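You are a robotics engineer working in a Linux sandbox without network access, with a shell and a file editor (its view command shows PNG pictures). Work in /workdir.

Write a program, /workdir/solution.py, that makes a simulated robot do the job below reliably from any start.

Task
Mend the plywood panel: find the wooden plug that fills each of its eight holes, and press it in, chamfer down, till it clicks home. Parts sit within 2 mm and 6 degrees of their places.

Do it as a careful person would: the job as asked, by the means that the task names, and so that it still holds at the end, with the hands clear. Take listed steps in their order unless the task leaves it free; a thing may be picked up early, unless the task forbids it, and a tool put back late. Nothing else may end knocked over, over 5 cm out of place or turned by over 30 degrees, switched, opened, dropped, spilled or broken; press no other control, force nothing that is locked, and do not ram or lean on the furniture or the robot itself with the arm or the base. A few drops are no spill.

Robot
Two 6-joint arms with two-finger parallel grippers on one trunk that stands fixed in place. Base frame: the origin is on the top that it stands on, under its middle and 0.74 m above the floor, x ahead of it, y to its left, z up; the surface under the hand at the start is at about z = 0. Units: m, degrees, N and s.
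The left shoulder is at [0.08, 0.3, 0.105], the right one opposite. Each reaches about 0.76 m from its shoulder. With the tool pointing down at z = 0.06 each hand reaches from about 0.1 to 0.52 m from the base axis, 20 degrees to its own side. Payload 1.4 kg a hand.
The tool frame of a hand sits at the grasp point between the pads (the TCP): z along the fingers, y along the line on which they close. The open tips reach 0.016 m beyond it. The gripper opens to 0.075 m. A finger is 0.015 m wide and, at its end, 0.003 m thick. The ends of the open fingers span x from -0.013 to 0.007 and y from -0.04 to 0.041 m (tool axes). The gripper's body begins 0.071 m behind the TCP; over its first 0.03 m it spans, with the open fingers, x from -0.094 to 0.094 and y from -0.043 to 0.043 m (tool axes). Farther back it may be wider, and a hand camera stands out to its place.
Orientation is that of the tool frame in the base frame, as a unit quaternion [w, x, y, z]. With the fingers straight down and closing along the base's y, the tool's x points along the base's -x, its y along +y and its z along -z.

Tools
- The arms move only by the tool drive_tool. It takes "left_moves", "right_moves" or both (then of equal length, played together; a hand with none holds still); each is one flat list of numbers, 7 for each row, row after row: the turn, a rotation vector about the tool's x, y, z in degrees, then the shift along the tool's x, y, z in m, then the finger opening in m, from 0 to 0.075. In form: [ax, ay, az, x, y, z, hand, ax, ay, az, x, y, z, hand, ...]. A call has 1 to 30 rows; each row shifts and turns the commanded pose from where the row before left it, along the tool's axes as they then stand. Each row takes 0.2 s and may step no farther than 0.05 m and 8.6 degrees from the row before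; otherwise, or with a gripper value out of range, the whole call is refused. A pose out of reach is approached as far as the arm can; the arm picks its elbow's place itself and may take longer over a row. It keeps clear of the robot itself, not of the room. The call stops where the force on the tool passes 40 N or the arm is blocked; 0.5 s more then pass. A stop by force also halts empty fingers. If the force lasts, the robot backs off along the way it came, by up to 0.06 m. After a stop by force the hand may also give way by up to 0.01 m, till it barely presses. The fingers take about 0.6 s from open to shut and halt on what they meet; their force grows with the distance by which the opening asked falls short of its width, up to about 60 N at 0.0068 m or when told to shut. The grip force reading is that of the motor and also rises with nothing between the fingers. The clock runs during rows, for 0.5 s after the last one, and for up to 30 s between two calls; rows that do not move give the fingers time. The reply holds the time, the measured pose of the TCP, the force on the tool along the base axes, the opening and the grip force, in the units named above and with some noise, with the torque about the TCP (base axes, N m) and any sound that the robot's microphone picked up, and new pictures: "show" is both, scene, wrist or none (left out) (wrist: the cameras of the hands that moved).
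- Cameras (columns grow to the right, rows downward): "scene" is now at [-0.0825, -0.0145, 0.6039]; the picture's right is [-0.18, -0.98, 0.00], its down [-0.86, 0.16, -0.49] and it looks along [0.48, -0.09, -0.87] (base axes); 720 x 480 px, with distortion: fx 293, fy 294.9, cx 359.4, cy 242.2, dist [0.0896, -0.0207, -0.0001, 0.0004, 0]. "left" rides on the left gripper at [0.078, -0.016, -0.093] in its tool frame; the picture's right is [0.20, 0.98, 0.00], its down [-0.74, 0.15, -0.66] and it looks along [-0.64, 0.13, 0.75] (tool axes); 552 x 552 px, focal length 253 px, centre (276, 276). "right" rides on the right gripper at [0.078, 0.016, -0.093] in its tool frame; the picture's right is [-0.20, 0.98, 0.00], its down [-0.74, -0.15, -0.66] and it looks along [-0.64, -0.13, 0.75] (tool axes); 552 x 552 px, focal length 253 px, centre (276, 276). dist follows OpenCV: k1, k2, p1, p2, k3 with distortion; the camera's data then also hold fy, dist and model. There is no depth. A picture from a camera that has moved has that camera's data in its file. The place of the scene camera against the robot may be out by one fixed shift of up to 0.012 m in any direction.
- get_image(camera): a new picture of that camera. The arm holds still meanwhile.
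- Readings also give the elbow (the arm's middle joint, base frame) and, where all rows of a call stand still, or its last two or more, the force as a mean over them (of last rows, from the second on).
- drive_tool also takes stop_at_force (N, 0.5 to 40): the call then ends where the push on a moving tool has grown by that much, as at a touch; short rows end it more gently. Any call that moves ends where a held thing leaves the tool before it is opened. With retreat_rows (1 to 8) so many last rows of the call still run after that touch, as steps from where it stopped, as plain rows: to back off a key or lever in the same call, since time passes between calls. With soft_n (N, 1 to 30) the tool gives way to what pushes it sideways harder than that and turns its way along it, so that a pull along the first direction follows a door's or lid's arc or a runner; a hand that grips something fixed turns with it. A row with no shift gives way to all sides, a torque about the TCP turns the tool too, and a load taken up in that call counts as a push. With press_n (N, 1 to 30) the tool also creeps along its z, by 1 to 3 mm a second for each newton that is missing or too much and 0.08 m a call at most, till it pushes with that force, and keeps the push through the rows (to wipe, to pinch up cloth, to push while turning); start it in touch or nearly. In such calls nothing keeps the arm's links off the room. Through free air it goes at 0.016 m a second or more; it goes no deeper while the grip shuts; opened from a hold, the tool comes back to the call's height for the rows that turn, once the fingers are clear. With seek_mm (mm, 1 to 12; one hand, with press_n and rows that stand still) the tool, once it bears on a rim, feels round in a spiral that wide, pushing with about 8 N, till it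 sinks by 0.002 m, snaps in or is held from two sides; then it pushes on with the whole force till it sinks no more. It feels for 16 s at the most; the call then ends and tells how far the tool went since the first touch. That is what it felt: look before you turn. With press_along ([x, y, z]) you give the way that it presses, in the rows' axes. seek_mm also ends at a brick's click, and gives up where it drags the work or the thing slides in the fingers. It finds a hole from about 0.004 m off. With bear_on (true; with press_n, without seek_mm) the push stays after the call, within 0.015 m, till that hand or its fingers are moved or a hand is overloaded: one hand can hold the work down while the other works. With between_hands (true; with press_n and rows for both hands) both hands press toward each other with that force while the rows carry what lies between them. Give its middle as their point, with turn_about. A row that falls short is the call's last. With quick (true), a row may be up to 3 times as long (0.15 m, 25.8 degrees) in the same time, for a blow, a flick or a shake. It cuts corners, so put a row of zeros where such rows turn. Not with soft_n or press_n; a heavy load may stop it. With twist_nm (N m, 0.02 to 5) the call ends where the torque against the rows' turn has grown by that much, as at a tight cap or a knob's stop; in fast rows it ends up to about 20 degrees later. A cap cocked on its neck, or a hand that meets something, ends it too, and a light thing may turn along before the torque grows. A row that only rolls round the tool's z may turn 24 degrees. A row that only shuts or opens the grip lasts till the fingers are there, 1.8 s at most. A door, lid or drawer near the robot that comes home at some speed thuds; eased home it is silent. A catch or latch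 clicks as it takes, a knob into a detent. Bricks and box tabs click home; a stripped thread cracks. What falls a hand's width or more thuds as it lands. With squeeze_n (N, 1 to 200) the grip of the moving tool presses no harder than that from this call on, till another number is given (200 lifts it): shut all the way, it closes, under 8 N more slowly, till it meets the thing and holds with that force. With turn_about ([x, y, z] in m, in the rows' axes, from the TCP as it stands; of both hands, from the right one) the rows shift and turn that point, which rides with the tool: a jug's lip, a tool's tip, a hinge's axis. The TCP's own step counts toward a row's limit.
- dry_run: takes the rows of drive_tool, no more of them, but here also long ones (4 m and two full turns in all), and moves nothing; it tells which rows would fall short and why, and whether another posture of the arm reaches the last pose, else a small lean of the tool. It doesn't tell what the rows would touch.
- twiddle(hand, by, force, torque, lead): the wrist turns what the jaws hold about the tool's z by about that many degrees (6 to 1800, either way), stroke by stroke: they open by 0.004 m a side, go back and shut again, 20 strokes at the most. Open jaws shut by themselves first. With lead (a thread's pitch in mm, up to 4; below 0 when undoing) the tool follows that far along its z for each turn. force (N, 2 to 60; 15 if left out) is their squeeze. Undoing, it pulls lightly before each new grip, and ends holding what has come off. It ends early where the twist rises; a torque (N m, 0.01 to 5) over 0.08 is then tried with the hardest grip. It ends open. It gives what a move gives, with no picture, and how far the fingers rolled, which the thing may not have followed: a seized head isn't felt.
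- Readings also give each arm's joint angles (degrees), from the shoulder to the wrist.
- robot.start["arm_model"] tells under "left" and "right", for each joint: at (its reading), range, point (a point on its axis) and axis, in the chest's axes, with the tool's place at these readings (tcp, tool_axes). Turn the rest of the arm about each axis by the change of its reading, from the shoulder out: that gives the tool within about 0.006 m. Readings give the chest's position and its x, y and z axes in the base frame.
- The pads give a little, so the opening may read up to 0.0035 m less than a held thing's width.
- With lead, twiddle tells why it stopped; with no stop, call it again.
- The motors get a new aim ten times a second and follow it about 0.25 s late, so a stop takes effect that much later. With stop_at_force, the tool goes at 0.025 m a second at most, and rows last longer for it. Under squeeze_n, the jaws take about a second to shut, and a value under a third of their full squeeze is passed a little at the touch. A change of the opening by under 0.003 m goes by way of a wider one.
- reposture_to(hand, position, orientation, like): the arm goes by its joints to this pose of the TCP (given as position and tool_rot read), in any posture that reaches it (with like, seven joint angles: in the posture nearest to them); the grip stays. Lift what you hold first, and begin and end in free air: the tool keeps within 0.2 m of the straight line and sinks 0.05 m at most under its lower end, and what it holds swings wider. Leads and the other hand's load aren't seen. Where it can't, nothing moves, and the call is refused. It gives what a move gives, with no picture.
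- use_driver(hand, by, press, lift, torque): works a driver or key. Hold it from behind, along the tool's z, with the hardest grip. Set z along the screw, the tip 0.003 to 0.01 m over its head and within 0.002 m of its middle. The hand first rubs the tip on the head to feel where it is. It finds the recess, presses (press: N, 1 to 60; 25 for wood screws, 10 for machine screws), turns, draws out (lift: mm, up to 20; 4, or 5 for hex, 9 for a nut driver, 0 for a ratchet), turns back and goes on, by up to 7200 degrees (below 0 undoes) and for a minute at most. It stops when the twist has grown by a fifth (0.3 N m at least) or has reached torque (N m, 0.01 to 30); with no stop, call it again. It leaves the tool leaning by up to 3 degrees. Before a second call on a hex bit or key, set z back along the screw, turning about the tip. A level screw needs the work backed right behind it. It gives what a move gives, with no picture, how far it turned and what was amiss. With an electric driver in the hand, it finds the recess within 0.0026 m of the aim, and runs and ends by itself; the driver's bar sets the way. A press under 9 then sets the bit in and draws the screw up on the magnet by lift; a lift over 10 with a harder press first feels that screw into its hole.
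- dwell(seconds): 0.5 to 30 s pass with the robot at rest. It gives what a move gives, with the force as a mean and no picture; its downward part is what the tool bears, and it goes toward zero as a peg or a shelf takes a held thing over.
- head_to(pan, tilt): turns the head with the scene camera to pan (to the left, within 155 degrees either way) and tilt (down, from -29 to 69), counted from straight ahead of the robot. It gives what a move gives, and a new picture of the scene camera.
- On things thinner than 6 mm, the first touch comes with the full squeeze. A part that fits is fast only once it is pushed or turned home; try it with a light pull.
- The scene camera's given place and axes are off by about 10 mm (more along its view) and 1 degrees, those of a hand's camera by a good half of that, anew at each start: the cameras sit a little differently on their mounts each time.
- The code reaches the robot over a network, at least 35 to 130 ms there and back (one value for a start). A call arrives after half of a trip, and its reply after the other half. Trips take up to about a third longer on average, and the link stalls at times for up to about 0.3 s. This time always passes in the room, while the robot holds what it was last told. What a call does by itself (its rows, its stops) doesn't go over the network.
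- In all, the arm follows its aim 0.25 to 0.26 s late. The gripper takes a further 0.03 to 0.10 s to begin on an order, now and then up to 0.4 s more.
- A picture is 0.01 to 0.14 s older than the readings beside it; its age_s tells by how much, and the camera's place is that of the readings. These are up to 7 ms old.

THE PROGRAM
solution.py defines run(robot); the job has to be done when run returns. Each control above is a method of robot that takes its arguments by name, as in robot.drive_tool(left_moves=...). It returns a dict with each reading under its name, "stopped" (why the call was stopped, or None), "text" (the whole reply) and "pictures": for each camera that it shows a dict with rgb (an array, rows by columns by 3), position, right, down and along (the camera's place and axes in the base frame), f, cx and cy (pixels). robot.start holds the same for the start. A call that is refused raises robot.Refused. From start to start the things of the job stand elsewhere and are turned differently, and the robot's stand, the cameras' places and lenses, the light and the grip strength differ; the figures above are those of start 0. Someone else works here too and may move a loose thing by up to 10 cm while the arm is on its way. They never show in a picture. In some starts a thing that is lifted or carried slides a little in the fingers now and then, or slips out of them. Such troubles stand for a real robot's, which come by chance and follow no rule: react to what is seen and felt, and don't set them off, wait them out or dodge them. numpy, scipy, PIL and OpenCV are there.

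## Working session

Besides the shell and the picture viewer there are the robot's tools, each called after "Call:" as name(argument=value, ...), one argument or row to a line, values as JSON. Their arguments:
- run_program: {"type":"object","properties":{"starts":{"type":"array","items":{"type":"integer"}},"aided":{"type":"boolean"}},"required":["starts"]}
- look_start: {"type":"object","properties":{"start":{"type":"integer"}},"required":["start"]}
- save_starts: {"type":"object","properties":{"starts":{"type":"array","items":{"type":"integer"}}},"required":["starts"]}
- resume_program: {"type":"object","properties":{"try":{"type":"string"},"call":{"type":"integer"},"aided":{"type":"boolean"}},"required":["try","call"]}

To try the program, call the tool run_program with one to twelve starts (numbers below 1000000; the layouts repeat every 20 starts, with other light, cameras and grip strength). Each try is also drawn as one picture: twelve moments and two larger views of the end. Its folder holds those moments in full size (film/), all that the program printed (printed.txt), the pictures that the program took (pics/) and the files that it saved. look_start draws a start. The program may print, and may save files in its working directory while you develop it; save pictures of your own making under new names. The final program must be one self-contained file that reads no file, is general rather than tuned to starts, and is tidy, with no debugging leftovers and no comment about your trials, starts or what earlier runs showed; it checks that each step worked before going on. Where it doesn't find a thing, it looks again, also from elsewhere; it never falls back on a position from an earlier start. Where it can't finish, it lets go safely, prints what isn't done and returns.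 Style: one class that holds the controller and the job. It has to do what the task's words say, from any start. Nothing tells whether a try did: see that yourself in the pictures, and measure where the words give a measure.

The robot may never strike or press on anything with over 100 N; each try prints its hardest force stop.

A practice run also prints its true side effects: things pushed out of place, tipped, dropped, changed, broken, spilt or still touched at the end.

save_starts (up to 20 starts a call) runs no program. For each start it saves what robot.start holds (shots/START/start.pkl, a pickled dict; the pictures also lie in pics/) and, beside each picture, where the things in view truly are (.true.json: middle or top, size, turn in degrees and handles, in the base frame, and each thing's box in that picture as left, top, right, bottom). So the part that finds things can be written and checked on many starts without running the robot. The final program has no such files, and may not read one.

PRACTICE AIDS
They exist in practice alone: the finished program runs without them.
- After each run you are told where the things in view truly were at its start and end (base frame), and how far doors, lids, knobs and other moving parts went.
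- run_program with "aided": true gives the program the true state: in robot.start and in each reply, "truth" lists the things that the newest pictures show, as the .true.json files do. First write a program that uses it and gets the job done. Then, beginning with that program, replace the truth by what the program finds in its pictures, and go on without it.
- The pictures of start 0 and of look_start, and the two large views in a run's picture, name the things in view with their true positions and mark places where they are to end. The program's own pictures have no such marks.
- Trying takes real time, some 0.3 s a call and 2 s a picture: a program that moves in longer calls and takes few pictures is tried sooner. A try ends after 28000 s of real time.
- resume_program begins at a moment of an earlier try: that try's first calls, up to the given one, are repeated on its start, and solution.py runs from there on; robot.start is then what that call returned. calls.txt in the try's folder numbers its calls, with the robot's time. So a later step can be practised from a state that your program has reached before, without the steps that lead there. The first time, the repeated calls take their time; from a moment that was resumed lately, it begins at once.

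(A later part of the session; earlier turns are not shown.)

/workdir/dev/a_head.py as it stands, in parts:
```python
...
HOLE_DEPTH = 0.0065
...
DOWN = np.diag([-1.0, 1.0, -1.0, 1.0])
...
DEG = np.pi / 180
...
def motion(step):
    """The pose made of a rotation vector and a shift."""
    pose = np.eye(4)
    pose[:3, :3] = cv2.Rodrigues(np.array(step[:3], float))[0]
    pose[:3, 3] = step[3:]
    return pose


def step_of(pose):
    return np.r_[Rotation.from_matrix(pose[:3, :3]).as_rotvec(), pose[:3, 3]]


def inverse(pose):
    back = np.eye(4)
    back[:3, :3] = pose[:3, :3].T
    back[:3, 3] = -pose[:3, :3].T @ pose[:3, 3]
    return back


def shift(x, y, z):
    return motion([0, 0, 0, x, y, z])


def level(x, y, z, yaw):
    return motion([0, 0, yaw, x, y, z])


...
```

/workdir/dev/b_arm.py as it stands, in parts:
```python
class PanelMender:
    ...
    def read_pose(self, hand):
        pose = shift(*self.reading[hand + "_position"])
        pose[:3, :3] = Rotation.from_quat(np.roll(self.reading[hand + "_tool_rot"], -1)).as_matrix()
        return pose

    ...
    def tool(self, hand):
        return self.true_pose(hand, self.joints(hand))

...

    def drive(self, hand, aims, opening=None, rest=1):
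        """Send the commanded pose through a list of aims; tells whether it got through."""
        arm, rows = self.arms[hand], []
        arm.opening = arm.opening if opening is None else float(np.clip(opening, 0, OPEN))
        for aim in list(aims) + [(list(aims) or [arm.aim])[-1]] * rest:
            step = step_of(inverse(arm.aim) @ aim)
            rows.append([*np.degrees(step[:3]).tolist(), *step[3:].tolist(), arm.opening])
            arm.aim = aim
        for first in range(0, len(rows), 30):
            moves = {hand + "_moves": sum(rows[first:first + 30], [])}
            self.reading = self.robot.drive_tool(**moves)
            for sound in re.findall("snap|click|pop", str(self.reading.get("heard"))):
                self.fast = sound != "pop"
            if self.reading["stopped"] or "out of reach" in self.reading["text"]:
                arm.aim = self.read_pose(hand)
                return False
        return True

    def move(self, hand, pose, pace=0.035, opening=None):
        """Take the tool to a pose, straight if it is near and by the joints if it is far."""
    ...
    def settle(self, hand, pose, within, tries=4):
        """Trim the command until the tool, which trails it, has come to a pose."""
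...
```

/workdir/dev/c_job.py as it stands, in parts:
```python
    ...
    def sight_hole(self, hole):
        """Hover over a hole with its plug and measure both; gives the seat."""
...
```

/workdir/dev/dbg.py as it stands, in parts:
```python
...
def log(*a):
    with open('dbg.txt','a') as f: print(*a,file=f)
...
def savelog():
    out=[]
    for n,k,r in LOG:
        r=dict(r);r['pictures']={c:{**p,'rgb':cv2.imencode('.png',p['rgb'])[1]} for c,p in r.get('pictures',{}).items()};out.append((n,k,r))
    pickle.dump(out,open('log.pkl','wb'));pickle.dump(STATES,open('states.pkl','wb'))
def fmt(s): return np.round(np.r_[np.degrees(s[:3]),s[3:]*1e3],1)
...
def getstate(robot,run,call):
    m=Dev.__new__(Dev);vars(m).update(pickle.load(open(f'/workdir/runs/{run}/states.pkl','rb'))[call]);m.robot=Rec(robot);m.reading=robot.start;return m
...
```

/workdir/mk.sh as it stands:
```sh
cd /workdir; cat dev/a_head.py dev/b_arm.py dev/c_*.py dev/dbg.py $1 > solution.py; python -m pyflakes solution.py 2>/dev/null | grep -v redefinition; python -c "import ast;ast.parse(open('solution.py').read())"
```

```bash
cd /workdir; cat dev/c_job.py
```

```text
    # ------------------------------------------------------------ finding the plugs

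    @staticmethod
    def plug_of(hole):
        return Record(kind=hole.kind, length=hole.length - PLAY, width=hole.width - PLAY)

    def name_of(self, hole):
        return f"{hole.kind} hole of {hole.length * 1000:.0f} by {hole.width * 1000:.0f} mm"

    def spot_plugs(self, view):
        """Tell for each plug on a tray or the table which hole it fills, and note where it lies."""
        centre = view.pose[:2, 3] + 0.08 * view.pose[:2, 2]
        rgb, known, grid = overhead(view, level(*centre, TRAY_FLOOR + PLUG_HEIGHT, 0), 0.24, 0.24, 0.001)
        grid = np.dstack([grid + centre, np.full(known.shape, TRAY_FLOOR + PLUG_HEIGHT)])
        wood = cv2.morphologyEx(woody(rgb).astype(np.uint8), cv2.MORPH_OPEN, np.ones((3, 3), np.uint8))
        spotted = []
        for blob in blobs(wood & known, known):
            if not 250 < blob.sum() < 4500:
                continue
            around = cv2.dilate(blob.astype(np.uint8), np.ones((15, 15), np.uint8)) > blob
            top = PLUG_HEIGHT + (0 if bluish(rgb[around]).mean() > 0.4 else TRAY_FLOOR)
            plane = on_plane(view.pose[:3, 3], grid, top)[..., :2]
            middle, _, length, width = spread_of(plane[blob])
            if np.linalg.norm(middle - view.pose[:2, 3]) > 2 * (view.pose[2, 3] - top):
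                continue
            matches = [(match_plug(view, blob, plane, top, self.plug_of(hole)), hole) for hole in self.holes
                       if not hole.filled and -0.006 < length - hole.length < 0.03 and -0.006 < width - hole.width < 0.03]
            matches.sort(key=lambda pair: pair[0].misfit - 0.3 * pair[0].support)
            self.trace('blob', np.round(middle, 3), [(round(h.length * 1e3), round(a.misfit, 2), round(a.support, 2), round(a.pose[2, 3] * 1e3, 1)) for a, h in matches[:2]])
            if matches and matches[0][0].misfit < 0.22 and matches[0][0].support > 0.55:
                match, hole = matches[0]
                for other in self.holes:
                    if other.plug is not None and np.linalg.norm((other.plug - match.pose)[:2, 3]) < 0.012:
                        other.plug = None
                hole.plug, hole.last = match.pose, match.pose[:2, 3]
                spotted.append(hole)
        return spotted

    def hints(self):
        """The places of small patches of wood that the scene camera shows, the clearest first."""
        rgb, known, grid = overhead(self.look("scene"), level(0.36, -0.25, PLUG_HEIGHT, 0), 0.28, 0.7, 0.002)
        patches = [blob for blob in blobs(woody(rgb) & known, known) if 35 < blob.sum() < 1200]
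        patches.sort(key=lambda blob: -np.mean(1 - rgb[blob][:, 2] / rgb[blob][:, 0]))
        return [grid[blob].mean(0) + [0.36, -0.25] for blob in patches[:14]]

    def nearer_hand(self, point):
        return min(HANDS, key=lambda hand: np.linalg.norm(point[:2] - self.arms[hand].points[0, :2]))

    def watch(self, hand, point, roll=0):
        """Look down at a place from well above it."""
        if hand == "left" and not self.arms[hand].sightings:
            self.calibrate_left()
        foot, bearing = self.arms[hand].points[0, :2], self.bearing(hand, point)
        reach = np.clip(np.linalg.norm(point - foot), 0.2, 0.47)
        spot = np.r_[foot + reach * np.array([np.cos(bearing), np.sin(bearing)]), 0.12]
        poses = [self.leaning(hand, spot, bearing + turn, lean * DEG)
                 for turn in (roll, 0, 1.2, -1.2) for lean in (10, 20, 0, 30)]
        self.travel(hand, next((pose for pose in poses if self.posture(hand, pose) is not None), None),
                    None if self.held else OPEN)
        return self.look(hand)

    def search(self, holes, thorough):
        """Look for the plugs of some holes: where last seen, where wood shows, then everywhere."""
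        def places():
            for hole, roll in product(holes, (0, 50 * DEG, -50 * DEG)):
                if hole.last is not None:
                    yield hole.last, roll
            seen = []
            for point in self.hints():
                if all(np.linalg.norm(point - other) > 0.03 for other in seen + self.plug_places()):
                    seen.append(point)
                    yield point, 0
            if thorough:
                for y, x in product(np.arange(0.2, -0.85, -0.14), (0.2, 0.33, 0.46)):
                    yield np.array([x, y]), 30 * DEG

        for point, roll in places():
            self.trace('watch', point, roll)
            self.spot_plugs(self.watch(self.nearer_hand(point), point, roll))
            if all(hole.plug is not None for hole in holes):
                return True
        return False

    def plug_places(self):
        return [hole.plug[:2, 3] for hole in self.holes if hole.plug is not None]

    # ------------------------------------------------------------ picking up and putting down

    def room_for(self, hole, grasp):
        """How far the open fingers would stay from the other plugs."""
        others = [placed(self.plug_of(other), other.plug)[0] for other in self.holes
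                  if other is not hole and other.plug is not None]
        side = hole.width / 2 + 0.01
        tips = carry(grasp, np.array(list(product((-0.01, 0.006), (-side, side), [TIP[2]]))))
        return min([np.linalg.norm((rim[:, None] - tips)[..., :2], axis=2).min() for rim in others], default=1)

    def plan_grasp(self, hole):
        """The hand and pose that take a plug with the least lean and twist.

        Only an upright grasp by the right hand is direct, that is, fit to put the plug in its hole.
        """
        point, plans = hole.plug[:3, 3] - [0, 0, BITE], []
        for hand in {"right", self.nearer_hand(point)}:
            bearing = self.bearing(hand, point)
            if hole.kind == "round":
                headings = [(bearing + roll * DEG, 0) for roll in range(-100, 101, 20)]
            else:
                headings = [(yaw_of(hole.plug) + (end + twist) * DEG, abs(twist))
                            for end in (0, 180) for twist in (0, 14, -14, 28, -28)]
            for (heading, twist), pitch, aside in product(headings, (0, 10, 19, 28), (0, 10, -10)):
                roll = abs(wrap(heading - bearing)) / DEG
                awkward = (hand == "left") + twist + pitch + 2.5 * abs(aside)
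                grasp = (level(*point, heading) @ motion([aside * DEG, -pitch * DEG, 0, 0, 0, 0])
                         @ DOWN @ shift(0, 0, -TIP[2]))
                cramped = max(0, 0.012 - self.room_for(hole, grasp)) * 1000
                if roll < 125:
                    plans.append(Record(hand=hand, grasp=grasp, heading=heading, direct=awkward == 0, twist=twist,
                                        cost=10 * (awkward > 0) + awkward + roll / 40 + cramped))
        for plan in sorted(plans, key=lambda plan: plan.cost):
            if all(self.posture(plan.hand, shift(0, 0, z) @ plan.grasp) is not None for z in (0.014, -0.002)):
                return plan
        raise RuntimeError(f"the plug for the {self.name_of(hole)} lies out of reach")

    def approach(self, hole):
        """Hover over a plug and look again, till it lies where it is expected; gives the grasp."""
        for _ in range(5):
            if hole.plug is None and not self.search([hole], thorough=True):
                hole.tries += 2
                raise RuntimeError(f"the plug for the {self.name_of(hole)} was not found")
            before, plan = hole.plug, self.plan_grasp(hole)
            if plan.hand == "left" and not self.arms["left"].sightings:
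                self.calibrate_left()
            point = carry(plan.grasp, np.array([0, 0, -0.045]))
            self.travel(plan.hand, self.upright(plan.hand, point, plan.heading), OPEN)
            view = self.look(plan.hand)
            if before[2, 3] > PANEL_TOP:
                fit = fit_plug(view, self.plug_of(hole), before, LOOSE)
                self.trace('loose', step_of(inverse(before) @ fit.pose), fit.support)
                hole.plug = fit.pose if fit.support > 0.6 else None
            elif not any(other is hole for other in self.spot_plugs(view)):
                hole.plug = None
            if hole.plug is not None and np.linalg.norm((hole.plug - before)[:3, 3]) < 0.02:
                final = self.plan_grasp(hole)
                if final.hand == plan.hand and abs(wrap(final.heading - plan.heading)) < 45 * DEG:
                    return final
        raise RuntimeError(f"the plug for the {self.name_of(hole)} could not be placed for sure")

    def pick(self, hole, plan):
        """Grip a plug and lift it, and see how it sits in the fingers."""
        hand, above = plan.hand, shift(0, 0, 0.014) @ plan.grasp
        gap = hole.width + 0.016 + hole.length * np.sin(plan.twist * DEG) / 2
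        self.move(hand, above, pace=0.02, opening=gap)
        self.settle(hand, above, 0.0015, 2)
        self.move(hand, plan.grasp, pace=0.008)
        self.settle(hand, plan.grasp, 0.001, 2)
        self.trace('down', step_of(inverse(plan.grasp) @ self.tool(hand)))
        if self.tool(hand)[2, 3] - plan.grasp[2, 3] > 0.003:
            raise RuntimeError("the fingers did not get down beside a plug")
        self.drive(hand, [], opening=0, rest=3)
        self.trace('shut', self.reading[hand + "_opening"], hole.width)
        if not self.grips(hand, hole):
            self.drive(hand, [], opening=gap, rest=3)
            raise RuntimeError("the fingers missed a plug")
        lying = inverse(self.tool(hand)) @ hole.plug
        pitch = np.arctan2(-lying[0, 2], -lying[2, 2])
        self.held = Record(hole=hole, origin=hole.plug, grip=motion([0, pitch, 0, lying[0, 3], 0, lying[2, 3]]) @ DOWN)
        hole.plug = None
        self.rise(hand, max(TRAVEL, plan.grasp[2, 3] + 0.03))
        self.see_grip(self.look(hand))

    def grips(self, hand, hole):
        return -0.0048 < self.reading[hand + "_opening"] - hole.width < 0.001

    def check_hold(self, hand):
        if self.held and self.reading[hand + "_opening"] < self.held.hole.width / 2:
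            self.held.hole.last, self.held = self.tool(hand)[:2, 3], None
            raise RuntimeError("a plug slipped out of the fingers")

    def see_grip(self, view):
        """Measure how the held plug sits: as before, unless the picture shows that it has slid."""
        shape, before = self.plug_of(self.held.hole), view.tool @ self.held.grip
        fit = fit_plug(view, shape, before, SNUG)
        slid = fit_plug(view, shape, before, SLID)
        self.trace('grip', step_of(inverse(before) @ fit.pose), round(fit.support, 2), step_of(inverse(before) @ slid.pose), round(slid.support, 2))
        if slid.support > fit.support + 0.12:
            fit = slid
        if fit.support > 0.5:
            self.held.grip = inverse(view.tool) @ fit.pose

    def release(self, hand):
        """Ease off, open the fingers and draw them up."""
        hole, plug = self.held.hole, self.tool(hand) @ self.held.grip
        self.drive(hand, [shift(0, 0, -0.001) @ self.read_pose(hand)], rest=2)
        self.held, hole.plug, hole.last = None, plug, plug[:2, 3]
        self.drive(hand, [], opening=hole.width + 0.016, rest=3)
        self.drive(hand, [shift(0, 0, z) @ self.arms[hand].aim for z in (0.007, 0.014)])

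    def put_down(self, hand, plug):
        """Set the held plug down at a pose."""
        goal = plug @ inverse(self.held.grip)
        point = carry(goal, np.array([0, 0, -0.01])) + [0, 0, max(0.02, TRAVEL - 0.01 - goal[2, 3])]
        self.travel(hand, self.upright(hand, point, yaw_of(goal @ DOWN)))
        self.move(hand, shift(0, 0, 0.01) @ goal, pace=0.015)
        self.settle(hand, shift(0, 0, 0.01) @ goal, 0.002, 2)
        self.push(hand, 0.014)
        self.release(hand)
        self.rise(hand)

    def free_spots(self, view, hole):
        """Poses on bare table or tray floor, in a picture, with room for a plug and the fingers."""
        centre, cell = view.pose[:2, 3], 0.003
        rgb, known, grid = overhead(view, level(*centre, 0, 0), 0.27, 0.27, cell)
        rgb = cv2.medianBlur(rgb, 5)
        table = bluish(rgb) & known
        dark = known & ~table & ~woody(rgb) & (rgb[..., 0] < 1.2 * np.median(rgb[..., 2][table]) if table.any() else 120)
        rooms = [(cv2.distanceTransform(np.pad(mask, 1).astype(np.uint8), cv2.DIST_L2, 5)[1:-1, 1:-1] * cell - margin, floor)
                 for mask, margin, floor in ((table, 0.002, 0), (dark, 0.008, TRAY_FLOOR))]
        for (room, floor), yaw in product(rooms, np.arange(0, 180, 30) * DEG):
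            end = np.round((hole.length - hole.width) / 2 / cell * np.array([np.sin(yaw), np.cos(yaw)])).astype(int)
            ends = np.minimum(np.roll(room, end, (0, 1)), np.roll(room, -end, (0, 1)))
            spare = np.minimum(room - 0.014, ends - 0.007) - hole.width / 2
            for row, column in zip(*np.nonzero(spare[::3, ::3] > 0)):
                yield (level(*(centre + grid[3 * row, 3 * column]), floor + PLUG_HEIGHT, yaw),
                       spare[3 * row, 3 * column])

    def bring_nearer(self, hand):
        """Set the held plug down where the right hand can take it upright."""
        hole, foot = self.held.hole, self.arms["right"].points[0, :2]
        bearing = self.bearing("right", self.held.origin[:3, 3])
        for turn, reach in ((0, 0.39), (0.2 * np.sign(bearing), 0.36), (-0.2 * np.sign(bearing), 0.4)):
            point = foot + reach * np.array([np.cos(bearing + turn), np.sin(bearing + turn)])
            spots = []
            for spot, spare in self.free_spots(self.watch(hand, point), hole):
                far = np.linalg.norm(spot[:2, 3] - foot)
                if 0.22 < far < 0.46 and spot[0, 3] > 0.13:
                    way = np.linalg.norm((spot - self.held.origin)[:2, 3])
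                    spots.append((2 * max(far - 0.41, 0) + 0.2 * way - 2 * min(spare, 0.012), spot))
            self.trace('spots', len(spots))
            for _, spot in sorted(spots, key=lambda pair: pair[0])[:150]:
                for plug in (spot, spot @ level(0, 0, 0, np.pi)):
                    if self.can_relay(hand, plug):
                        self.trace('relay to', plug[:3, 3], yaw_of(plug) / DEG)
                        return self.put_down(hand, plug)
        raise RuntimeError("there is no free spot for a far plug")

    def can_relay(self, hand, plug):
        """Whether a hand can set the held plug at a pose, and the right hand take it from there."""
        if self.posture(hand, shift(0, 0, 0.012) @ plug @ inverse(self.held.grip)) is None:
            return False
        bearing = self.bearing("right", plug[:3, 3])
        point = plug[:3, 3] + [0.012 * np.cos(bearing), 0.012 * np.sin(bearing), 0.025]
        return any(self.posture("right", level(*point, yaw_of(plug) + end) @ DOWN) is not None for end in (0, np.pi))

    # ------------------------------------------------------------ pressing a plug home

    def push(self, hand, depth):
        """Lower the command; the soft arm presses with about 0.6 N for each millimetre too far."""
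        count = int(np.ceil(depth / 0.0025))
        self.drive(hand, [shift(0, 0, -depth * (k + 1) / count) @ self.arms[hand].aim for k in range(count)], rest=3)

    def seat_of(self, hole, panel, height):
        """The pose of the held plug at some height over its seat, turned so that it suits the arm."""
        seat = panel @ hole.pose @ shift(0, 0, PLUG_HEIGHT - HOLE_DEPTH)
        bearing = self.bearing("right", seat[:3, 3])
        turns = np.arange(0, 360, 30 if hole.kind == "round" else 180) * DEG
        for turn in sorted(turns, key=lambda turn: abs(wrap(yaw_of(seat) + turn - bearing))):
            turned = seat @ level(0, 0, 0, turn)
            if all(self.posture("right", shift(0, 0, z) @ turned @ inverse(self.held.grip)) is not None for z in (0, 0.03)):
                return shift(0, 0, height) @ turned
        raise RuntimeError(f"the {self.name_of(hole)} lies out of reach")

    def sight_hole(self, hole):
        """Hover over a hole with its plug and measure both; gives the seat."""
        for _ in range(3):
            hover = self.seat_of(hole, self.panel, 0.03)
            self.travel("right", hover @ inverse(self.held.grip))
            view = self.look("right")
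            self.see_grip(view)
            rim = placed(hole, view.tool @ self.held.grip)[0]
            corners = np.round(pixels(view, np.r_[rim, rim - [0, 0, PLUG_HEIGHT]])).astype(np.int32)
            cv2.fillConvexPoly(view.clear, cv2.convexHull(corners), 0)
            fit = self.fit_panel(view, np.array([0.2 * DEG, 0.2 * DEG, 0.5 * DEG, 0.003, 0.003, 0.001]), (8, 5, 3, 2))
            panel = view.pose @ fit.pose
            own = fit_outline(view, fit.pose, *placed(hole, hole.pose), np.repeat([0.01 * DEG, 0.0002], 3), (2,))
            self.trace('panel', step_of(inverse(self.panel @ hole.pose) @ panel @ hole.pose), round(fit.support, 2), fit.seen, round(own.support, 2), own.seen)
            if fit.support > 0.5 and own.support > 0.6:
                self.panel = level(*panel[:2, 3], PANEL_TOP, yaw_of(panel))
                seat = view.pose @ own.pose @ hole.pose @ shift(0, 0, PLUG_HEIGHT - HOLE_DEPTH)
                return seat @ level(0, 0, 0, wrap(yaw_of(hover) - yaw_of(seat)) if hole.kind == "round" else
                                    np.pi * round(wrap(yaw_of(hover) - yaw_of(seat)) / np.pi))
            self.refind_panel()
        raise RuntimeError(f"the {self.name_of(hole)} is not where it was")

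    def refind_panel(self):
        """Look for the panel afresh, in case it has been moved."""
        for roll in (0, 50 * DEG, -50 * DEG):
            view = self.watch("right", self.panel[:2, 3], roll)
            before = self.panel
            guess = locate_panel(view, before[:2, 3], 0.36, yaw_of(before) + np.arange(-30, 31, 2) * DEG)
            if guess is not None:
                self.panel = guess
                fit = self.fit_panel(view, np.array([0.3 * DEG, 0.3 * DEG, 3 * DEG, 0.02, 0.02, 0.001]), (24, 16, 10, 6, 3, 2))
                self.trace('refind', step_of(inverse(before) @ view.pose @ fit.pose), fit.support)
                found = view.pose @ fit.pose
                self.panel = level(*found[:2, 3], PANEL_TOP, yaw_of(found)) if fit.support > 0.5 else before
                if fit.support > 0.5:
                    return

    def feel_round(self, radius):
        """Circle the plug under a light push, so that its chamfer finds the hole."""
        centre = shift(0, 0, -0.006) @ self.read_pose("right")
        aims = [shift(radius * np.cos(a), radius * np.sin(a), 0) @ centre @ level(0, 0, 0, 2 * DEG * np.sin(1.5 * a))
                for a in np.arange(16) * np.pi / 4]
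        self.drive("right", aims + [centre], rest=3)

    def insert(self, hole):
        """Put the held plug in its hole and press till it clicks."""
        for _ in range(3):
            seat = self.sight_hole(hole)
            above = shift(0, 0, HOLE_DEPTH + 0.003) @ seat @ inverse(self.held.grip)
            self.move("right", above, pace=0.01)
            self.settle("right", above, 0.0006)
            self.fast = False

            def short():
                self.check_hold("right")
                self.trace('   in', step_of(inverse(seat) @ self.tool("right") @ self.held.grip), self.reading["right_wrist_force"], self.fast)
                return (self.tool("right") @ self.held.grip - seat)[2, 3]

            short()
            self.push("right", HOLE_DEPTH + 0.009)
            for radius in (0.003, 0.004, 0.005):
                if short() < 0.0015 or self.fast:
                    break
                self.feel_round(radius)
            if short() < 0.0025 and not self.fast:
                self.push("right", 0.009)
            if short() < 0.0025 or self.fast:
                self.release("right")
                if not self.fast:
                    self.press_top(seat)
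                hole.filled = self.fast
                hole.plug = None if self.fast else seat
                return self.rise("right")
        raise RuntimeError(f"the plug does not enter the {self.name_of(hole)}")

    def press_top(self, seat):
        """Press a plug that lies in its hole with the shut fingertips."""
        above = shift(0, 0, 0.008) @ seat @ DOWN @ shift(0, 0, -TIP[2])
        self.move("right", shift(0, 0, 0.005) @ above, pace=0.01)
        self.drive("right", [], opening=0, rest=3)
        self.move("right", above)
        self.settle("right", above, 0.001, 2)
        for depth in (0.016, 0.01):
            if not self.fast:
                self.push("right", depth)
                self.trace('  top', step_of(inverse(above) @ self.tool("right")), self.reading["right_wrist_force"], self.fast)
        self.move("right", above, pace=0.005)

    # ------------------------------------------------------------ the job

    def trace(self, *a):
        pass

    def serve(self, hole):
        """Take a hole's plug home, or nearer if it lies too far for that."""
        plan = self.approach(hole)
        self.trace('plan', plan.hand, plan.direct, plan.cost, hole.plug[:3, 3], yaw_of(hole.plug) / DEG)
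        self.pick(hole, plan)
        if plan.direct:
            self.insert(hole)
        else:
            self.bring_nearer(plan.hand)

    def let_go(self):
        """Put back what the hand holds, and lift the hand."""
        hand = self.working
        try:
            if self.held:
                self.put_down(hand, self.held.origin)
            self.rise(hand)
        except (RuntimeError, self.robot.Refused) as trouble:
            print("Trouble in letting go:", trouble)

    def mend(self):
        self.survey()
        self.search(self.holes, thorough=False)
        self.fill_holes()
        for hand in HANDS:
            self.park(hand)

    def fill_holes(self):
        foot = self.arms["right"].points[0, :2]
        while todo := [hole for hole in self.holes if not hole.filled and hole.tries < 8]:
            hole = min(todo, key=lambda hole: (hole.tries // 4, 1 if hole.last is None else np.linalg.norm(hole.last - foot)))
            hole.tries += 1
            self.trace('=====', self.name_of(hole), hole.tries)
            try:
                self.serve(hole)
            except (RuntimeError, self.robot.Refused) as trouble:
                print("Trying again:", trouble)
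                self.trace('TROUBLE', trouble)
                self.let_go()
```

```bash
cd /workdir; echo ------; cat dev/dbg.py; echo ------; cat dev/off.py; echo -----; cat dev/e7.py; cat dev/e6.py; df -h . | tail -1; du -sh runs/*
```

```text
------


import pickle, time, traceback, os
np.set_printoptions(precision=4,suppress=True,linewidth=200)
LOG=[]
def log(*a):
    with open('dbg.txt','a') as f: print(*a,file=f)
class Rec:
    def __init__(s,r): s.r=r; s.start=r.start; s.Refused=r.Refused; LOG.append(('start',{},r.start))
    def __getattr__(s,n):
        f=getattr(s.r,n)
        def g(**k):
            r=f(**k); LOG.append((n,k,r))
            if r.get('stopped') or r.get('heard') or 'reach' in r['text']: log(len(LOG)-1,'      >>',r.get('stopped') or '',r.get('heard') or '',[l for l in r['text'].split('\n') if not l.startswith(('left','right','time','chest','head ','heard'))] or '')
            return r
        return g
def slim(m):
    import copy
    d={k:v for k,v in vars(m).items() if k not in('robot','reading')}
    d['arms']={h:copy.copy(a) for h,a in m.arms.items()}
    for a in d['arms'].values(): a.sightings=[None]*len(a.sightings)
    return copy.deepcopy(d)
STATES={}
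def savelog():
    out=[]
    for n,k,r in LOG:
        r=dict(r);r['pictures']={c:{**p,'rgb':cv2.imencode('.png',p['rgb'])[1]} for c,p in r.get('pictures',{}).items()};out.append((n,k,r))
    pickle.dump(out,open('log.pkl','wb'));pickle.dump(STATES,open('states.pkl','wb'))
def fmt(s): return np.round(np.r_[np.degrees(s[:3]),s[3:]*1e3],1)
def plain(x):
    if isinstance(x,np.ndarray): return fmt(x) if x.shape==(6,) else x
    if isinstance(x,(float,np.floating)): return round(float(x),4)
    if isinstance(x,(list,tuple)): return [plain(y) for y in x]
    return x
class Dev(PanelMender):
    def trace(s,*a): log(len(LOG)-1,'%.0fs'%s.reading['time'],*[plain(x) for x in a])
    def look(s,c):
        v=super().look(c);STATES[len(LOG)-1]=slim(s)
        if s.held and 'truth' in LOG[-1][2]:
            log('         truth',[(t['centre'],t['tilt'],t['yaw']) for t in LOG[-1][2]['truth'] if abs(t['size'][0]+0.0005-s.held.hole.length)<0.0015],(v.tool@s.held.grip)[:3,3])
        return v
    def serve(s,hole):
        STATES[len(LOG)-1]=slim(s);return super().serve(hole)
    def survey(s):
        super().survey();s.trace('holes',len(s.arms['right'].sightings),[(k.kind[0],round(k.length*1e3,1),round(k.width*1e3,1)) for k in s.holes])
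def getstate(robot,run,call):
    m=Dev.__new__(Dev);vars(m).update(pickle.load(open(f'/workdir/runs/{run}/states.pkl','rb'))[call]);m.robot=Rec(robot);m.reading=robot.start;return m
def run(robot):
    try: Dev(Rec(robot)).mend()
    except Exception: log(traceback.format_exc())
    savelog()
------
import pickle,sys,types,glob
g={'__name__':'sol'}
exec(compile(''.join(open(f).read() for f in ['dev/a_head.py','dev/b_arm.py']+sorted(glob.glob('dev/c_*.py'))),'sol','exec'),g)
globals().update({k:v for k,v in g.items() if k!='__name__'});G=g
np.set_printoptions(precision=4,suppress=True,linewidth=200)
def fmt(s): return np.round(np.r_[np.degrees(s[:3]),s[3:]*1e3],1)
class Run:
    def __init__(s,name):
        d=glob.glob(f'runs/{name}*')[0];s.L=pickle.load(open(d+'/log.pkl','rb'));s.S=pickle.load(open(d+'/states.pkl','rb'))
    def at(s,i):
        import copy
        m=PanelMender.__new__(PanelMender);vars(m).update(copy.deepcopy(s.S[max(k for k in s.S if k<=i)]))
        m.reading=next(r for n,k,r in s.L[i::-1] if 'time' in r)
        n,k,r=s.L[i];v=None
        if n=='get_image':
            r=dict(r);r['pictures']={c:{**p,'rgb':cv2.imdecode(p['rgb'],1)} for c,p in r['pictures'].items()};v=m.view_of(k['camera'],r)
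        return m,v
    def looks(s): return [i for i,(n,k,r) in enumerate(s.L) if n=='get_image' and k['camera']!='scene']
def crop(v,pose,shape,S=4,H=60,W=45):
    pts,_=plug_edges(shape,(inverse(pose)@v.pose)[:3,3]);uv=pixels(v,carry(pose,pts));c=np.clip(uv.mean(0).astype(int),[W,H],[552-W,552-H])
    im=cv2.resize(v.rgb[c[1]-H:c[1]+H,c[0]-W:c[0]+W],None,fx=S,fy=S,interpolation=cv2.INTER_CUBIC).clip(0,255).astype(np.uint8).copy()
    for u in uv: cv2.circle(im,tuple(np.round((u-c+[W,H]+0.5)*S-0.5).astype(int)),1,(0,255,0),-1)
    return im
def sheet(ims,n,fn='z.png'):
    ims=list(ims);ims+=[np.zeros_like(ims[0])]*(-len(ims)%n)
    cv2.imwrite(fn,np.vstack([np.hstack(ims[i:i+n]) for i in range(0,len(ims),n)])[...,::-1].clip(0,255).astype(np.uint8))
-----
def run(robot):
    m=getstate(robot,'/workdir/runs/006_start1/state.pkl');h='right';k=m.holes[5]
    m.arms[h].aim=m.read_pose(h);m.arms[h].opening=0;m.trace=lambda *a:None
    m.holes[2].filled=True
    A=m.tool(h)
    def T(): return [(t['centre'],t['tilt'],t['yaw']) for t in m.robot.get_image(camera=h)['truth'] if 'small boat' in t['name']]
    def rel(): return fmt(step_of(inverse(A)@m.tool(h)))
    def s(tag): r=m.reading;log('  ',tag,rel(),r['right_wrist_force'],r['right_moment'],r.get('heard',''),r['stopped'] or '')
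    try:
        p0=None
        for dx,dy,dyaw in [(0,0,0),(1,0,0),(2,0,0),(3,0,0),(4,0,0),(-1,0,0),(-2,0,0),(-4,0,0),(0,1,0),(0,2,0),(0,3,0),(0,-2,0),(0,0,3),(0,0,-5)]:
            m.move(h,shift(0,0,0.02)@A,pace=0.01);v=m.look(h)
            f=m.fit_panel(v,np.repeat([0.4*DEG,0.003],3),(6,3,2));pp=v.pose@f.pose
            if p0 is None: p0=pp
            d=(pp@k.pose)[:3,3]-(p0@k.pose)[:3,3];d[2]=0
            P=shift(*d)@A@level(dx*1e-3,dy*1e-3,0,dyaw*DEG)
            m.move(h,P,pace=0.01);m.settle(h,P,0.0004,5);log('off',dx,dy,dyaw,'panel moved',np.round(d*1e3,1),rel())
            B=m.arms[h].aim
            m.drive(h,[shift(0,0,-0.0025*i)@B for i in range(1,8)],rest=3);s('down')
            C=m.arms[h].aim
            for rad in (0.003,0.006):
                if 'snap' in m.reading.get('heard',''): break
                m.drive(h,[C@level(rad*np.cos(a),0.7*rad*np.sin(a),0,2*DEG*np.sin(1.5*a)) for a in np.arange(16)*np.pi/4]+[C],rest=2);s('circle')
            m.drive(h,[shift(0,0,0.005*i)@C for i in range(1,9)],rest=1);s('up')
    except Exception: log(traceback.format_exc())
    savelog()
def pick(m,k,depth=0.0075,roll=None,lean=0):
    h='right';p=k.plug[:3,3];b=m.bearing(h,p)
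    head=b+roll*DEG if k.kind=='round' else b+wrap(yaw_of(k.plug)-b,np.pi)
    P=m.upright(h,p+[0,0,0.045],head);m.move(h,P,opening=OPEN)
    m.spot_plugs(m.look(h));p=k.plug[:3,3].copy();log('plug',p,yaw_of(k.plug)/DEG);p[2]=0.02
    if k.kind!='round': head=head+wrap(yaw_of(k.plug)-head,np.pi)
    G=m.leaning(h,p-[0,0,depth],head,lean*DEG)@shift(0,0,-0.016)
    m.move(h,shift(0,0,0.012)@G,opening=k.width+0.02);m.settle(h,shift(0,0,0.012)@G,0.001,2)
    m.move(h,G,pace=0.01);m.settle(h,G,0.001,2);m.st('down')
    T=m.tool(h)
    m.drive(h,[],opening=0,rest=2);m.st('shut')
    grip=inverse(T)@level(*p,head)
    m.move(h,shift(0,0,0.035)@G,pace=0.02);m.st('lift')
    v=m.look(h);g,f=m.fit_held(v,k,grip,[2*DEG,3*DEG,4*DEG,.003,.002,.001]);log('held',fmt(step_of(inverse(grip)@g)),f.support,f.seen)
    return g
def over(m,k,grip,z,off=(0,0),dyaw=0):
    h='right';H=m.panel@k.pose;p=H[:3,3];b=m.bearing(h,p)
    head=b+wrap(yaw_of(H)-b,np.pi)
    return level(p[0]+off[0],p[1]+off[1],p[2]+PLUG_HEIGHT+z,head+dyaw*DEG)@inverse(grip)
def approach(m,k,grip,off=(0,0),dyaw=0):
    h='right'
    m.move(h,over(m,k,grip,0.025),pace=0.025);v=m.look(h)
    f=m.fit_panel(v,np.repeat([0.4*DEG,0.003],3),(6,3,2));log('panel',fmt(step_of(inverse(m.panel)@v.pose@f.pose)),f.support,f.seen);m.panel=v.pose@f.pose
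    g,f=m.fit_held(v,k,grip,[1*DEG,2*DEG,2*DEG,.002,.001,.001]);log('held',fmt(step_of(inverse(grip)@g)),f.support,f.seen)
    P=over(m,k,grip,0.003,off,dyaw);m.move(h,P,pace=0.01);m.settle(h,P,0.0005,4);m.look(h);m.st('over')
    log('plug in hole frame',fmt(step_of(inverse(m.panel@k.pose)@m.tool(h)@grip)))
def run(robot):
    m=getstate(robot,'/workdir/runs/006_start1/state.pkl');h='right'
    try:
        for i,off,mode in ((2,(0,0),'plain'),(5,(0,0),'press'),(7,(0.002,0.0),'seek')):
            k=m.holes[i];log('=====',k.kind,k.length)
            grip=pick(m,k,roll=-60);approach(m,k,grip,off)
            if mode=='plain':
                for j in range(9):
                    m.drive(h,[shift(0,0,-0.002)@m.arms[h].aim],rest=0);m.st('step')
            elif mode=='press':
                m.drive(h,[],rest=10,press_n=8);m.st('press8')
                m.drive(h,[],rest=10,press_n=25);m.st('press25')
            else:
                m.drive(h,[],rest=10,press_n=25,seek_mm=4);m.st('seek')
            log('plug in hole frame',fmt(step_of(inverse(m.panel@k.pose)@m.tool(h)@grip)))
            m.look(h)
            m.drive(h,[],opening=k.width+0.015,rest=2);m.st('open')
            m.move(h,shift(0,0,0.04)@m.tool(h));m.look(h)
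            log([t for t in LOG[-1][2]['truth'] if abs(t['size'][0]-k.length)<0.0015], (m.panel@k.pose)[:3,3])
    except Exception: log(traceback.format_exc())
    savelog()
/dev/vda        252G  1.9G   80G   3% /
14M	runs/002_start0
38M	runs/003_start13
38M	runs/003_start16
38M	runs/003_start3
4.6M	runs/004_start3
26M	runs/005_start3
55M	runs/006_start1
14M	runs/007_start1
2.2M	runs/008_start1
16M	runs/009_start1
7.3M	runs/010_start1
7.9M	runs/011_start1
15M	runs/012_start1
156M	runs/013_start1
```

```bash
cd /workdir; grep -v truth runs/013_start1/dbg.txt | awk '$1>=120 && $1<=215' | cut -c1-200; echo ...; grep -v truth runs/013_start1/dbg.txt | awk '$1>=420 && $1<=455' | cut -c1-200;  echo ...; grep -v truth runs/013_start1/dbg.txt | awk '$1>=595 && $1<=625' | cut -c1-200; sed -n 180,192p runs/013_start1/calls.txt | cut -c1-150
```

```text
120 231s grip [-0.1 -0.8 -0.4 -0.7  0.3  0.1] 0.98 [-0.1 -0.8 -0.4 -0.7  0.3  0. ] 0.98
122 233s spots 398
122 233s relay to [0.142  0.1014 0.02  ] -120.0
130 245s ===== oval hole of 62 by 31 mm 2
133 256s blob [0.141 0.096] [[62, 0.08, 0.99, 19.4], [47, 1.06, 0.38, 19.9]]
133 256s plan right True 0.436 [0.1415 0.0978 0.0194] 60.9508
137 260s down [-0.  -0.1 -0.   0.2 -0.4 -0.3]
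138 262s shut 0.0291 0.0307
140 264s grip [-0.6 -0.   0.2  0.8 -0.1 -0.3] 0.93 [-0.5 -0.1  0.2  0.9 -0.2 -0.4] 0.93
142 269s grip [ 0.6  0.4 -0.6 -0.1 -0.4  0.3] 0.87 [ 0.6  0.6 -0.6 -0.2 -0.4  0.5] 0.85
142 269s panel [ 0.1  0.  -0.2  1.1  0.6 -0.4] 1.0 68 1.0 26
144 272s    in [ 0.2 -0.   0.1  0.2  0.5  9.7] [0.1, 0.0, 1.0] False
145 274s    in [ 0.4 -0.   0.1 -0.6  0.1  3.5] [-0.2, 0.1, 7.8] False
146 279s    in [ 0.3  0.1  0.6 -1.   0.4  2.9] [1.3, -1.7, 4.2] False
147 284s    in [ 0.4  0.4  0.9 -1.2  0.6  2.2] [0.7, -1.9, 4.1] False
148 288s    in [ 0.4  0.7  1.  -1.3  0.7  1.2] [0.8, -2.0, 2.9] False
149       >>  snap 
149 290s    in [ 0.5  0.6  1.  -1.   0.5 -0.8] [1.1, -2.6, 9.4] True
153 295s ===== boat hole of 83 by 28 mm 1
155 298s blob [ 0.277 -0.674] [[83, 0.09, 1.0, 18.7]]
155 298s blob [ 0.352 -0.629] [[31, 0.03, 0.95, 19.3], [21, 1.29, 0.27, 19.9]]
155 298s plan right False 20.6233 [ 0.2765 -0.6763  0.0187] -84.9918
158 302s down [-0.   0.1  0.1  0.  -0.4  0.8]
159 303s shut 0.0264 0.0284
161 305s grip [ 1.2 -0.3  0.2 -1.4 -0.8  0.2] 0.87 [ 1.1 -0.2  0.3 -1.5 -0.8  0.4] 0.87
163 307s spots 29
163 307s relay to [ 0.2994 -0.6302  0.02  ] -60.0
170 317s ===== boat hole of 83 by 28 mm 2
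172 319s blob [ 0.345 -0.72 ] [[47, 0.15, 0.95, 19.4], [40, 0.22, 0.34, 19.2]]
172 319s blob [ 0.298 -0.629] [[83, 0.07, 1.0, 18.7]]
172 319s plan right True 0.0968 [ 0.2978 -0.6302  0.0187] -58.0957
176 324s down [ 0.  -0.1 -0.   0.4  0.1 -0.2]
177 325s shut 0.0261 0.0284
179 326s grip [ 0.7  0.   0.   0.6 -0.8 -0.1] 0.9 [ 0.7 -0.1 -0.1  0.7 -0.9 -0.3] 0.86
181 330s grip [ 0.9  0.2  0.4 -0.2  0.2  0.8] 0.88 [ 0.7  0.5  0.4 -0.4  0.2  1.3] 0.9
181 330s panel [ 0.   0.   0.  -1.  -1.1 -0.1] 1.0 157 1.0 28
186 335s    in [-0.   0.1  0.   0.1  0.7  8.6] [-0.2, 0.0, -0.3] False
187 337s    in [0.3 0.3 0.2 0.  0.8 4.4] [1.8, -0.1, 7.1] False
188 342s    in [ 0.4  0.3  0.8 -0.4  0.5  4.3] [1.4, -1.6, 2.8] False
189 346s    in [ 0.6  0.4  1.3 -0.9  0.7  4.3] [1.9, -1.5, 2.6] False
190 351s    in [ 0.4  0.7  1.9 -0.8  0.5  4.3] [2.4, -0.4, 2.6] False
190 351s    in [ 0.4  0.7  1.9 -0.8  0.5  4.3] [2.4, -0.4, 2.6] False
193 354s grip [ 0.3  0.7 -0.  -0.2  0.   0.4] 0.92 [ 0.2  0.9 -0.  -0.3  0.1  0.7] 0.92
193 354s panel [-0.   0.   0.1 -0.4 -0.2  0.2] 1.0 155 1.0 27
198 359s    in [-0.  -0.1 -0.1 -0.2 -0.5  7.4] [5.2, -0.7, -0.7] False
199 361s    in [ 0.8 -0.1 -0.1 -0.5  0.2  3.8] [1.0, -1.6, 5.5] False
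200 366s    in [ 1.1 -0.1  0.3 -1.   1.   4. ] [1.7, -1.5, 2.7] False
201 370s    in [ 1.   0.   1.  -0.7  1.2  4.3] [0.2, -0.8, 3.5] False
202 375s    in [ 0.7  0.1  1.6 -0.7  1.2  4.2] [1.4, -0.4, 2.8] False
202 375s    in [ 0.7  0.1  1.6 -0.7  1.2  4.2] [1.4, -0.4, 2.8] False
205 377s grip [ 0.3 -0.4  0.1  0.  -0.   0. ] 0.9 [ 0.6 -1.9  0.4  0.3 -0.2 -1. ] 0.83
205 377s panel [ 0.   0.  -0.1  0.7 -0.1  0.2] 1.0 155 1.0 26
210 382s    in [-0.2  0.2 -0.1  0.1  0.2  8.2] [0.1, -0.3, -0.9] False
211 385s    in [1.2 0.2 0.1 0.5 2.7 6.1] [1.5, -0.3, 4.9] False
212 390s    in [ 1.5  0.6  0.3 -0.4  4.9  6.3] [0.2, -0.1, 2.2] False
213 394s    in [ 2.2  0.9  0.3 -1.2  7.3  6.3] [1.9, -0.4, 2.9] False
214 399s    in [ 2.5  1.   0.5 -1.5  9.5  6.3] [1.6, -0.8, 2.6] False
214 399s    in [ 2.5  1.   0.5 -1.5  9.5  6.3] [1.6, -0.8, 2.6] False
214 399s TROUBLE the plug does not enter the boat hole of 83 by 28 mm
...
420 737s blob [0.267 0.046] [[40, 0.04, 0.98, 19.5], [47, 0.74, 0.2, 18.7]]
420 737s plan right True 0.0 [0.2688 0.0477 0.0195] 45.0579
424 742s down [-0.1 -0.  -0.1 -0.1  0.5  1. ]
425 744s shut 0.0386 0.0405
427 745s grip [-0.6 -0.6  0.   1.1 -0.2 -0.3] 0.99 [-0.5 -0.7  0.   1.1 -0.2 -0.4] 0.99
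429 748s grip [-0.2  1.9  0.  -0.4 -0.   1.2] 0.89 [ 0.6  2.4  0.  -0.7 -0.2  1.6] 0.88
429 748s panel [ 0.   0.1  0.2 -0.7 -0.5  0.1] 1.0 185 1.0 37
433 753s    in [ 0.1 -0.2 -0.   0.3 -0.4  9.7] [-1.0, -0.6, -1.1] False
434 755s    in [-0.1 -0.6 -0.   2.2 -0.6  6.5] [4.6, 0.1, 7.6] False
435 760s    in [ 0.1 -0.6  0.2  1.9 -1.4  6.8] [0.1, 0.8, 3.2] False
436 765s    in [ 0.5 -0.6  0.6  1.6 -1.5  7. ] [-1.2, 0.1, 2.6] False
437 769s    in [ 1.1 -0.8  0.5  1.5 -1.5  7.1] [2.3, 0.0, 3.3] False
437 769s    in [ 1.1 -0.8  0.5  1.5 -1.5  7.1] [2.3, 0.0, 3.3] False
440 772s grip [ 0.3  0.5  0.  -0.2 -0.   0.3] 0.92 [ 0.3  0.6 -0.  -0.2 -0.   0.4] 0.93
440 772s panel [ 0.   0.   0.1 -1.  -0.5 -0.1] 1.0 190 1.0 41
445 777s    in [-0.1  0.  -0.1  0.1 -0.4  9.4] [-1.4, -0.4, -0.7] False
446 779s    in [-0.2 -0.8 -0.2  2.1 -1.   6.7] [2.3, 0.3, 4.8] False
447 784s    in [-0.  -0.8  0.1  1.8 -1.4  6.8] [-2.8, -0.4, 1.2] False
448 789s    in [ 0.3 -0.7  0.3  1.6 -1.4  6.7] [-2.4, -0.5, 3.0] False
449 793s    in [ 0.9 -1.   0.3  1.5 -1.6  6.8] [0.4, 0.4, 1.6] False
449 793s    in [ 0.9 -1.   0.3  1.5 -1.6  6.8] [0.4, 0.4, 1.6] False
452 796s grip [ 0.7 -0.2 -0.  -0.1 -0.2  0.1] 0.93 [ 0.5 -0.1  0.  -0.1 -0.1  0.1] 0.93
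452 796s panel [ 0.   0.   0.   0.  -0.  -0.3] 1.0 191 1.0 41
...
598 1058s down [ 0.   0.2 -0.  -0.2  0.2  0. ]
599 1059s shut 0.0185 0.0208
601 1061s grip [ 0.5 -0.3 -0.8 -0.1 -0.8  0.5] 0.94 [ 0.5 -0.2 -0.8 -0.2 -0.8  0.7] 0.94
603 1066s grip [-0.5 -0.3  0.3 -0.4  0.4  0.6] 0.9 [-0.5 -0.2  0.4 -0.5  0.4  0.8] 0.9
603 1066s panel [ 0.1  0.1 -0.2  0.6  0.2  0.2] 0.92 119 0.89 28
608 1072s    in [ 0.3  0.4  0.1 -0.7  0.6  8. ] [-2.7, -1.1, -1.5] False
609 1074s    in [-0.2 -0.1  0.2  0.4 -0.3  2.9] [5.1, 2.1, 5.0] False
610 1079s    in [-0.7 -0.6  0.6 -0.7 -0.8  2.5] [0.9, -0.1, 2.1] False
611 1083s    in [-0.9 -1.3  1.1 -1.1 -0.9  2.3] [-0.5, -0.7, 1.3] False
612 1088s    in [-1.3 -2.   1.3 -1.  -0.8  2.5] [-3.2, 0.2, 1.9] False
613 1090s    in [-1.3 -2.   1.3 -1.  -0.7  2.2] [2.7, 2.7, 7.1] False
622 1101s   top [ 0.9 -0.   0.2  0.5 -0.8  4.6] [1.7, 2.0, 6.1] False
623 1103s   top [ 1.3  0.   0.2  1.  -1.3  5.2] [3.7, 3.0, 11.0] False
625 1106s ===== oval hole of 47 by 21 mm 3
180 329.7 s drive_tool
181 329.8 s get_image
182 331.5 s drive_tool
183 332.3 s drive_tool
184 333.1 s drive_tool
185 333.9 s drive_tool
186 334.7 s drive_tool
187 337.3 s drive_tool
188 341.9 s drive_tool
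189 346.5 s drive_tool
190 351.1 s drive_tool
191 352.6 s drive_tool
192 353.6 s drive_tool
```

```bash
cd /workdir; python - <<'E'
import re
s=open('dev/b_arm.py').read()
s=s.replace('def drive(self, hand, aims, opening=None, rest=1):','def drive(self, hand, aims, opening=None, rest=1, **options):').replace('self.robot.drive_tool(**moves)','self.robot.drive_tool(**moves, **options)')
open('dev/b_arm.py','w').write(s)
E
cat > dev/e8.py <<'E'
def run(robot):
    import json
    cfg=json.load(open('/workdir/dev/cfg.json'))
    m=getstate(robot,cfg['run'],cfg['state']);h='right';k=m.held.hole
    m.arms[h].aim=m.read_pose(h);m.arms[h].opening=0
    def T(): return [(t['centre'],t['tilt'],t['yaw']) for t in m.robot.get_image(camera=h)['truth'] if abs(t['size'][0]+0.0005-k.length)<0.0015]
    def s(tag): r=m.reading;log('  ',tag,'%.1f'%r['time'],fmt(step_of(inverse(seat)@m.tool(h)@m.held.grip)),r['right_wrist_force'],r['right_moment'],r.get('heard',''),r['stopped'] or '')
    m.trace=lambda *a:None
    m.see_grip=lambda v:None
    try:
        m.held.grip=motion([0,0,0,m.held.grip[0,3],0,0.0095])@DOWN
        for dx,dy,dyaw in cfg['offs']:
            seat=m.sight_hole(k)
            above=shift(0,0,HOLE_DEPTH+0.003)@seat@level(dx*1e-3,dy*1e-3,0,dyaw*DEG)@inverse(m.held.grip)
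            m.move(h,above,pace=0.01);m.settle(h,above,0.0006);log('off',dx,dy,dyaw);s('above')
            m.drive(h,[],rest=cfg.get('rows',5),press_n=cfg['press'],seek_mm=cfg['seek']);s('seek');log('      ',T())
            m.drive(h,[],rest=2);s('rest')
            for i in range(12):
                m.drive(h,[shift(0,0,0.008)@m.arms[h].aim],rest=0)
                if cfg.get('v'):s('up')
                if (m.tool(h)@m.held.grip-seat)[2,3]>0.012:break
            log('   ups',i+1);m.arms[h].aim=m.read_pose(h)
    except Exception: log(traceback.format_exc())
    savelog()
E
echo '{"run":"013_start1","state":429,"press":12,"seek":4,"v":1,"offs":[[0,0,0],[2,0,0],[-2,1,0],[0,3,0]]}' > dev/cfg.json; sh mk.sh dev/e8.py
```

```text
(no output)
```

Call:
resume_program(
  try="013_start1",
  call=429,
  aided=true,
)

```text
start 1: the program crashed; ended at 837 s after 57 calls; force stops 0; side effects: plug round xl is still touched; picture: runs/014_start1/film.png
truly, at the start (base frame, m): plywood panel middle [0.364, -0.284, 0.012], turned -95.0 degrees; medium round plug middle [0.345, -0.627, 0.012], turned -96.0 degrees; small boat plug middle [0.213, 0.048, 0.012], turned -108.0 degrees; tiny round plug middle [0.218, 0.138, 0.012], turned -94.0 degrees; large oval plug middle [0.141, 0.123, 0.012], turned -86.0 degrees; small oval plug middle [0.339, -0.724, 0.012], turned -131.0 degrees; large round plug middle [0.289, 0.125, 0.012], turned -94.0 degrees; large boat plug middle [0.267, -0.674, 0.012], turned -84.0 degrees; small round plug middle [0.14, 0.028, 0.012], turned -94.0 degrees; plug tray middle [0.214, 0.078, 0.006], turned -94.0 degrees; sound board middle [0.666, 0.054, 0.036], turned -90.0 degrees; sound board middle [0.67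, 0.051, 0.012], turned -89.0 degrees; plug tray middle [0.339, -0.682, 0.006], turned -96.0 degrees
truly, at the end (base frame, m): plywood panel middle [0.364, -0.284, 0.012], turned -95.0 degrees; medium round plug middle [0.325, -0.123, 0.025], turned 37.0 degrees; small boat plug middle [0.297, -0.227, 0.025], turned -95.0 degrees; tiny round plug middle [0.323, -0.322, 0.025], turned 92.0 degrees; small oval plug middle [0.339, -0.724, 0.012], turned -131.0 degrees; large round plug middle [0.41, -0.22, 0.043], turned -92.0 degrees; large boat plug middle [0.285, -0.631, 0.012], turned -59.0 degrees; plug tray middle [0.214, 0.078, 0.006], turned -94.0 degrees; sound board middle [0.666, 0.054, 0.036], turned -90.0 degrees; sound board middle [0.67, 0.051, 0.012], turned -89.0 degrees; sealed glue tub middle [0.66, 0.7, 0.062], turned -105.0 degrees
Traceback (most recent call last):
  File "solution.py", line 1211, in run
    savelog()
    ~~~~~~~^^
  File "solution.py", line 1164, in savelog
    pickle.dump(out,open('log.pkl','wb'));pickle.dump(STATES,open('states.pkl','wb'))
                                          ~~~~~~~~~~~^^^^^^^^^^^^^^^^^^^^^^^^^^^^^^^^
AttributeError: Can't get local object 'run.<locals>.<lambda>'
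```

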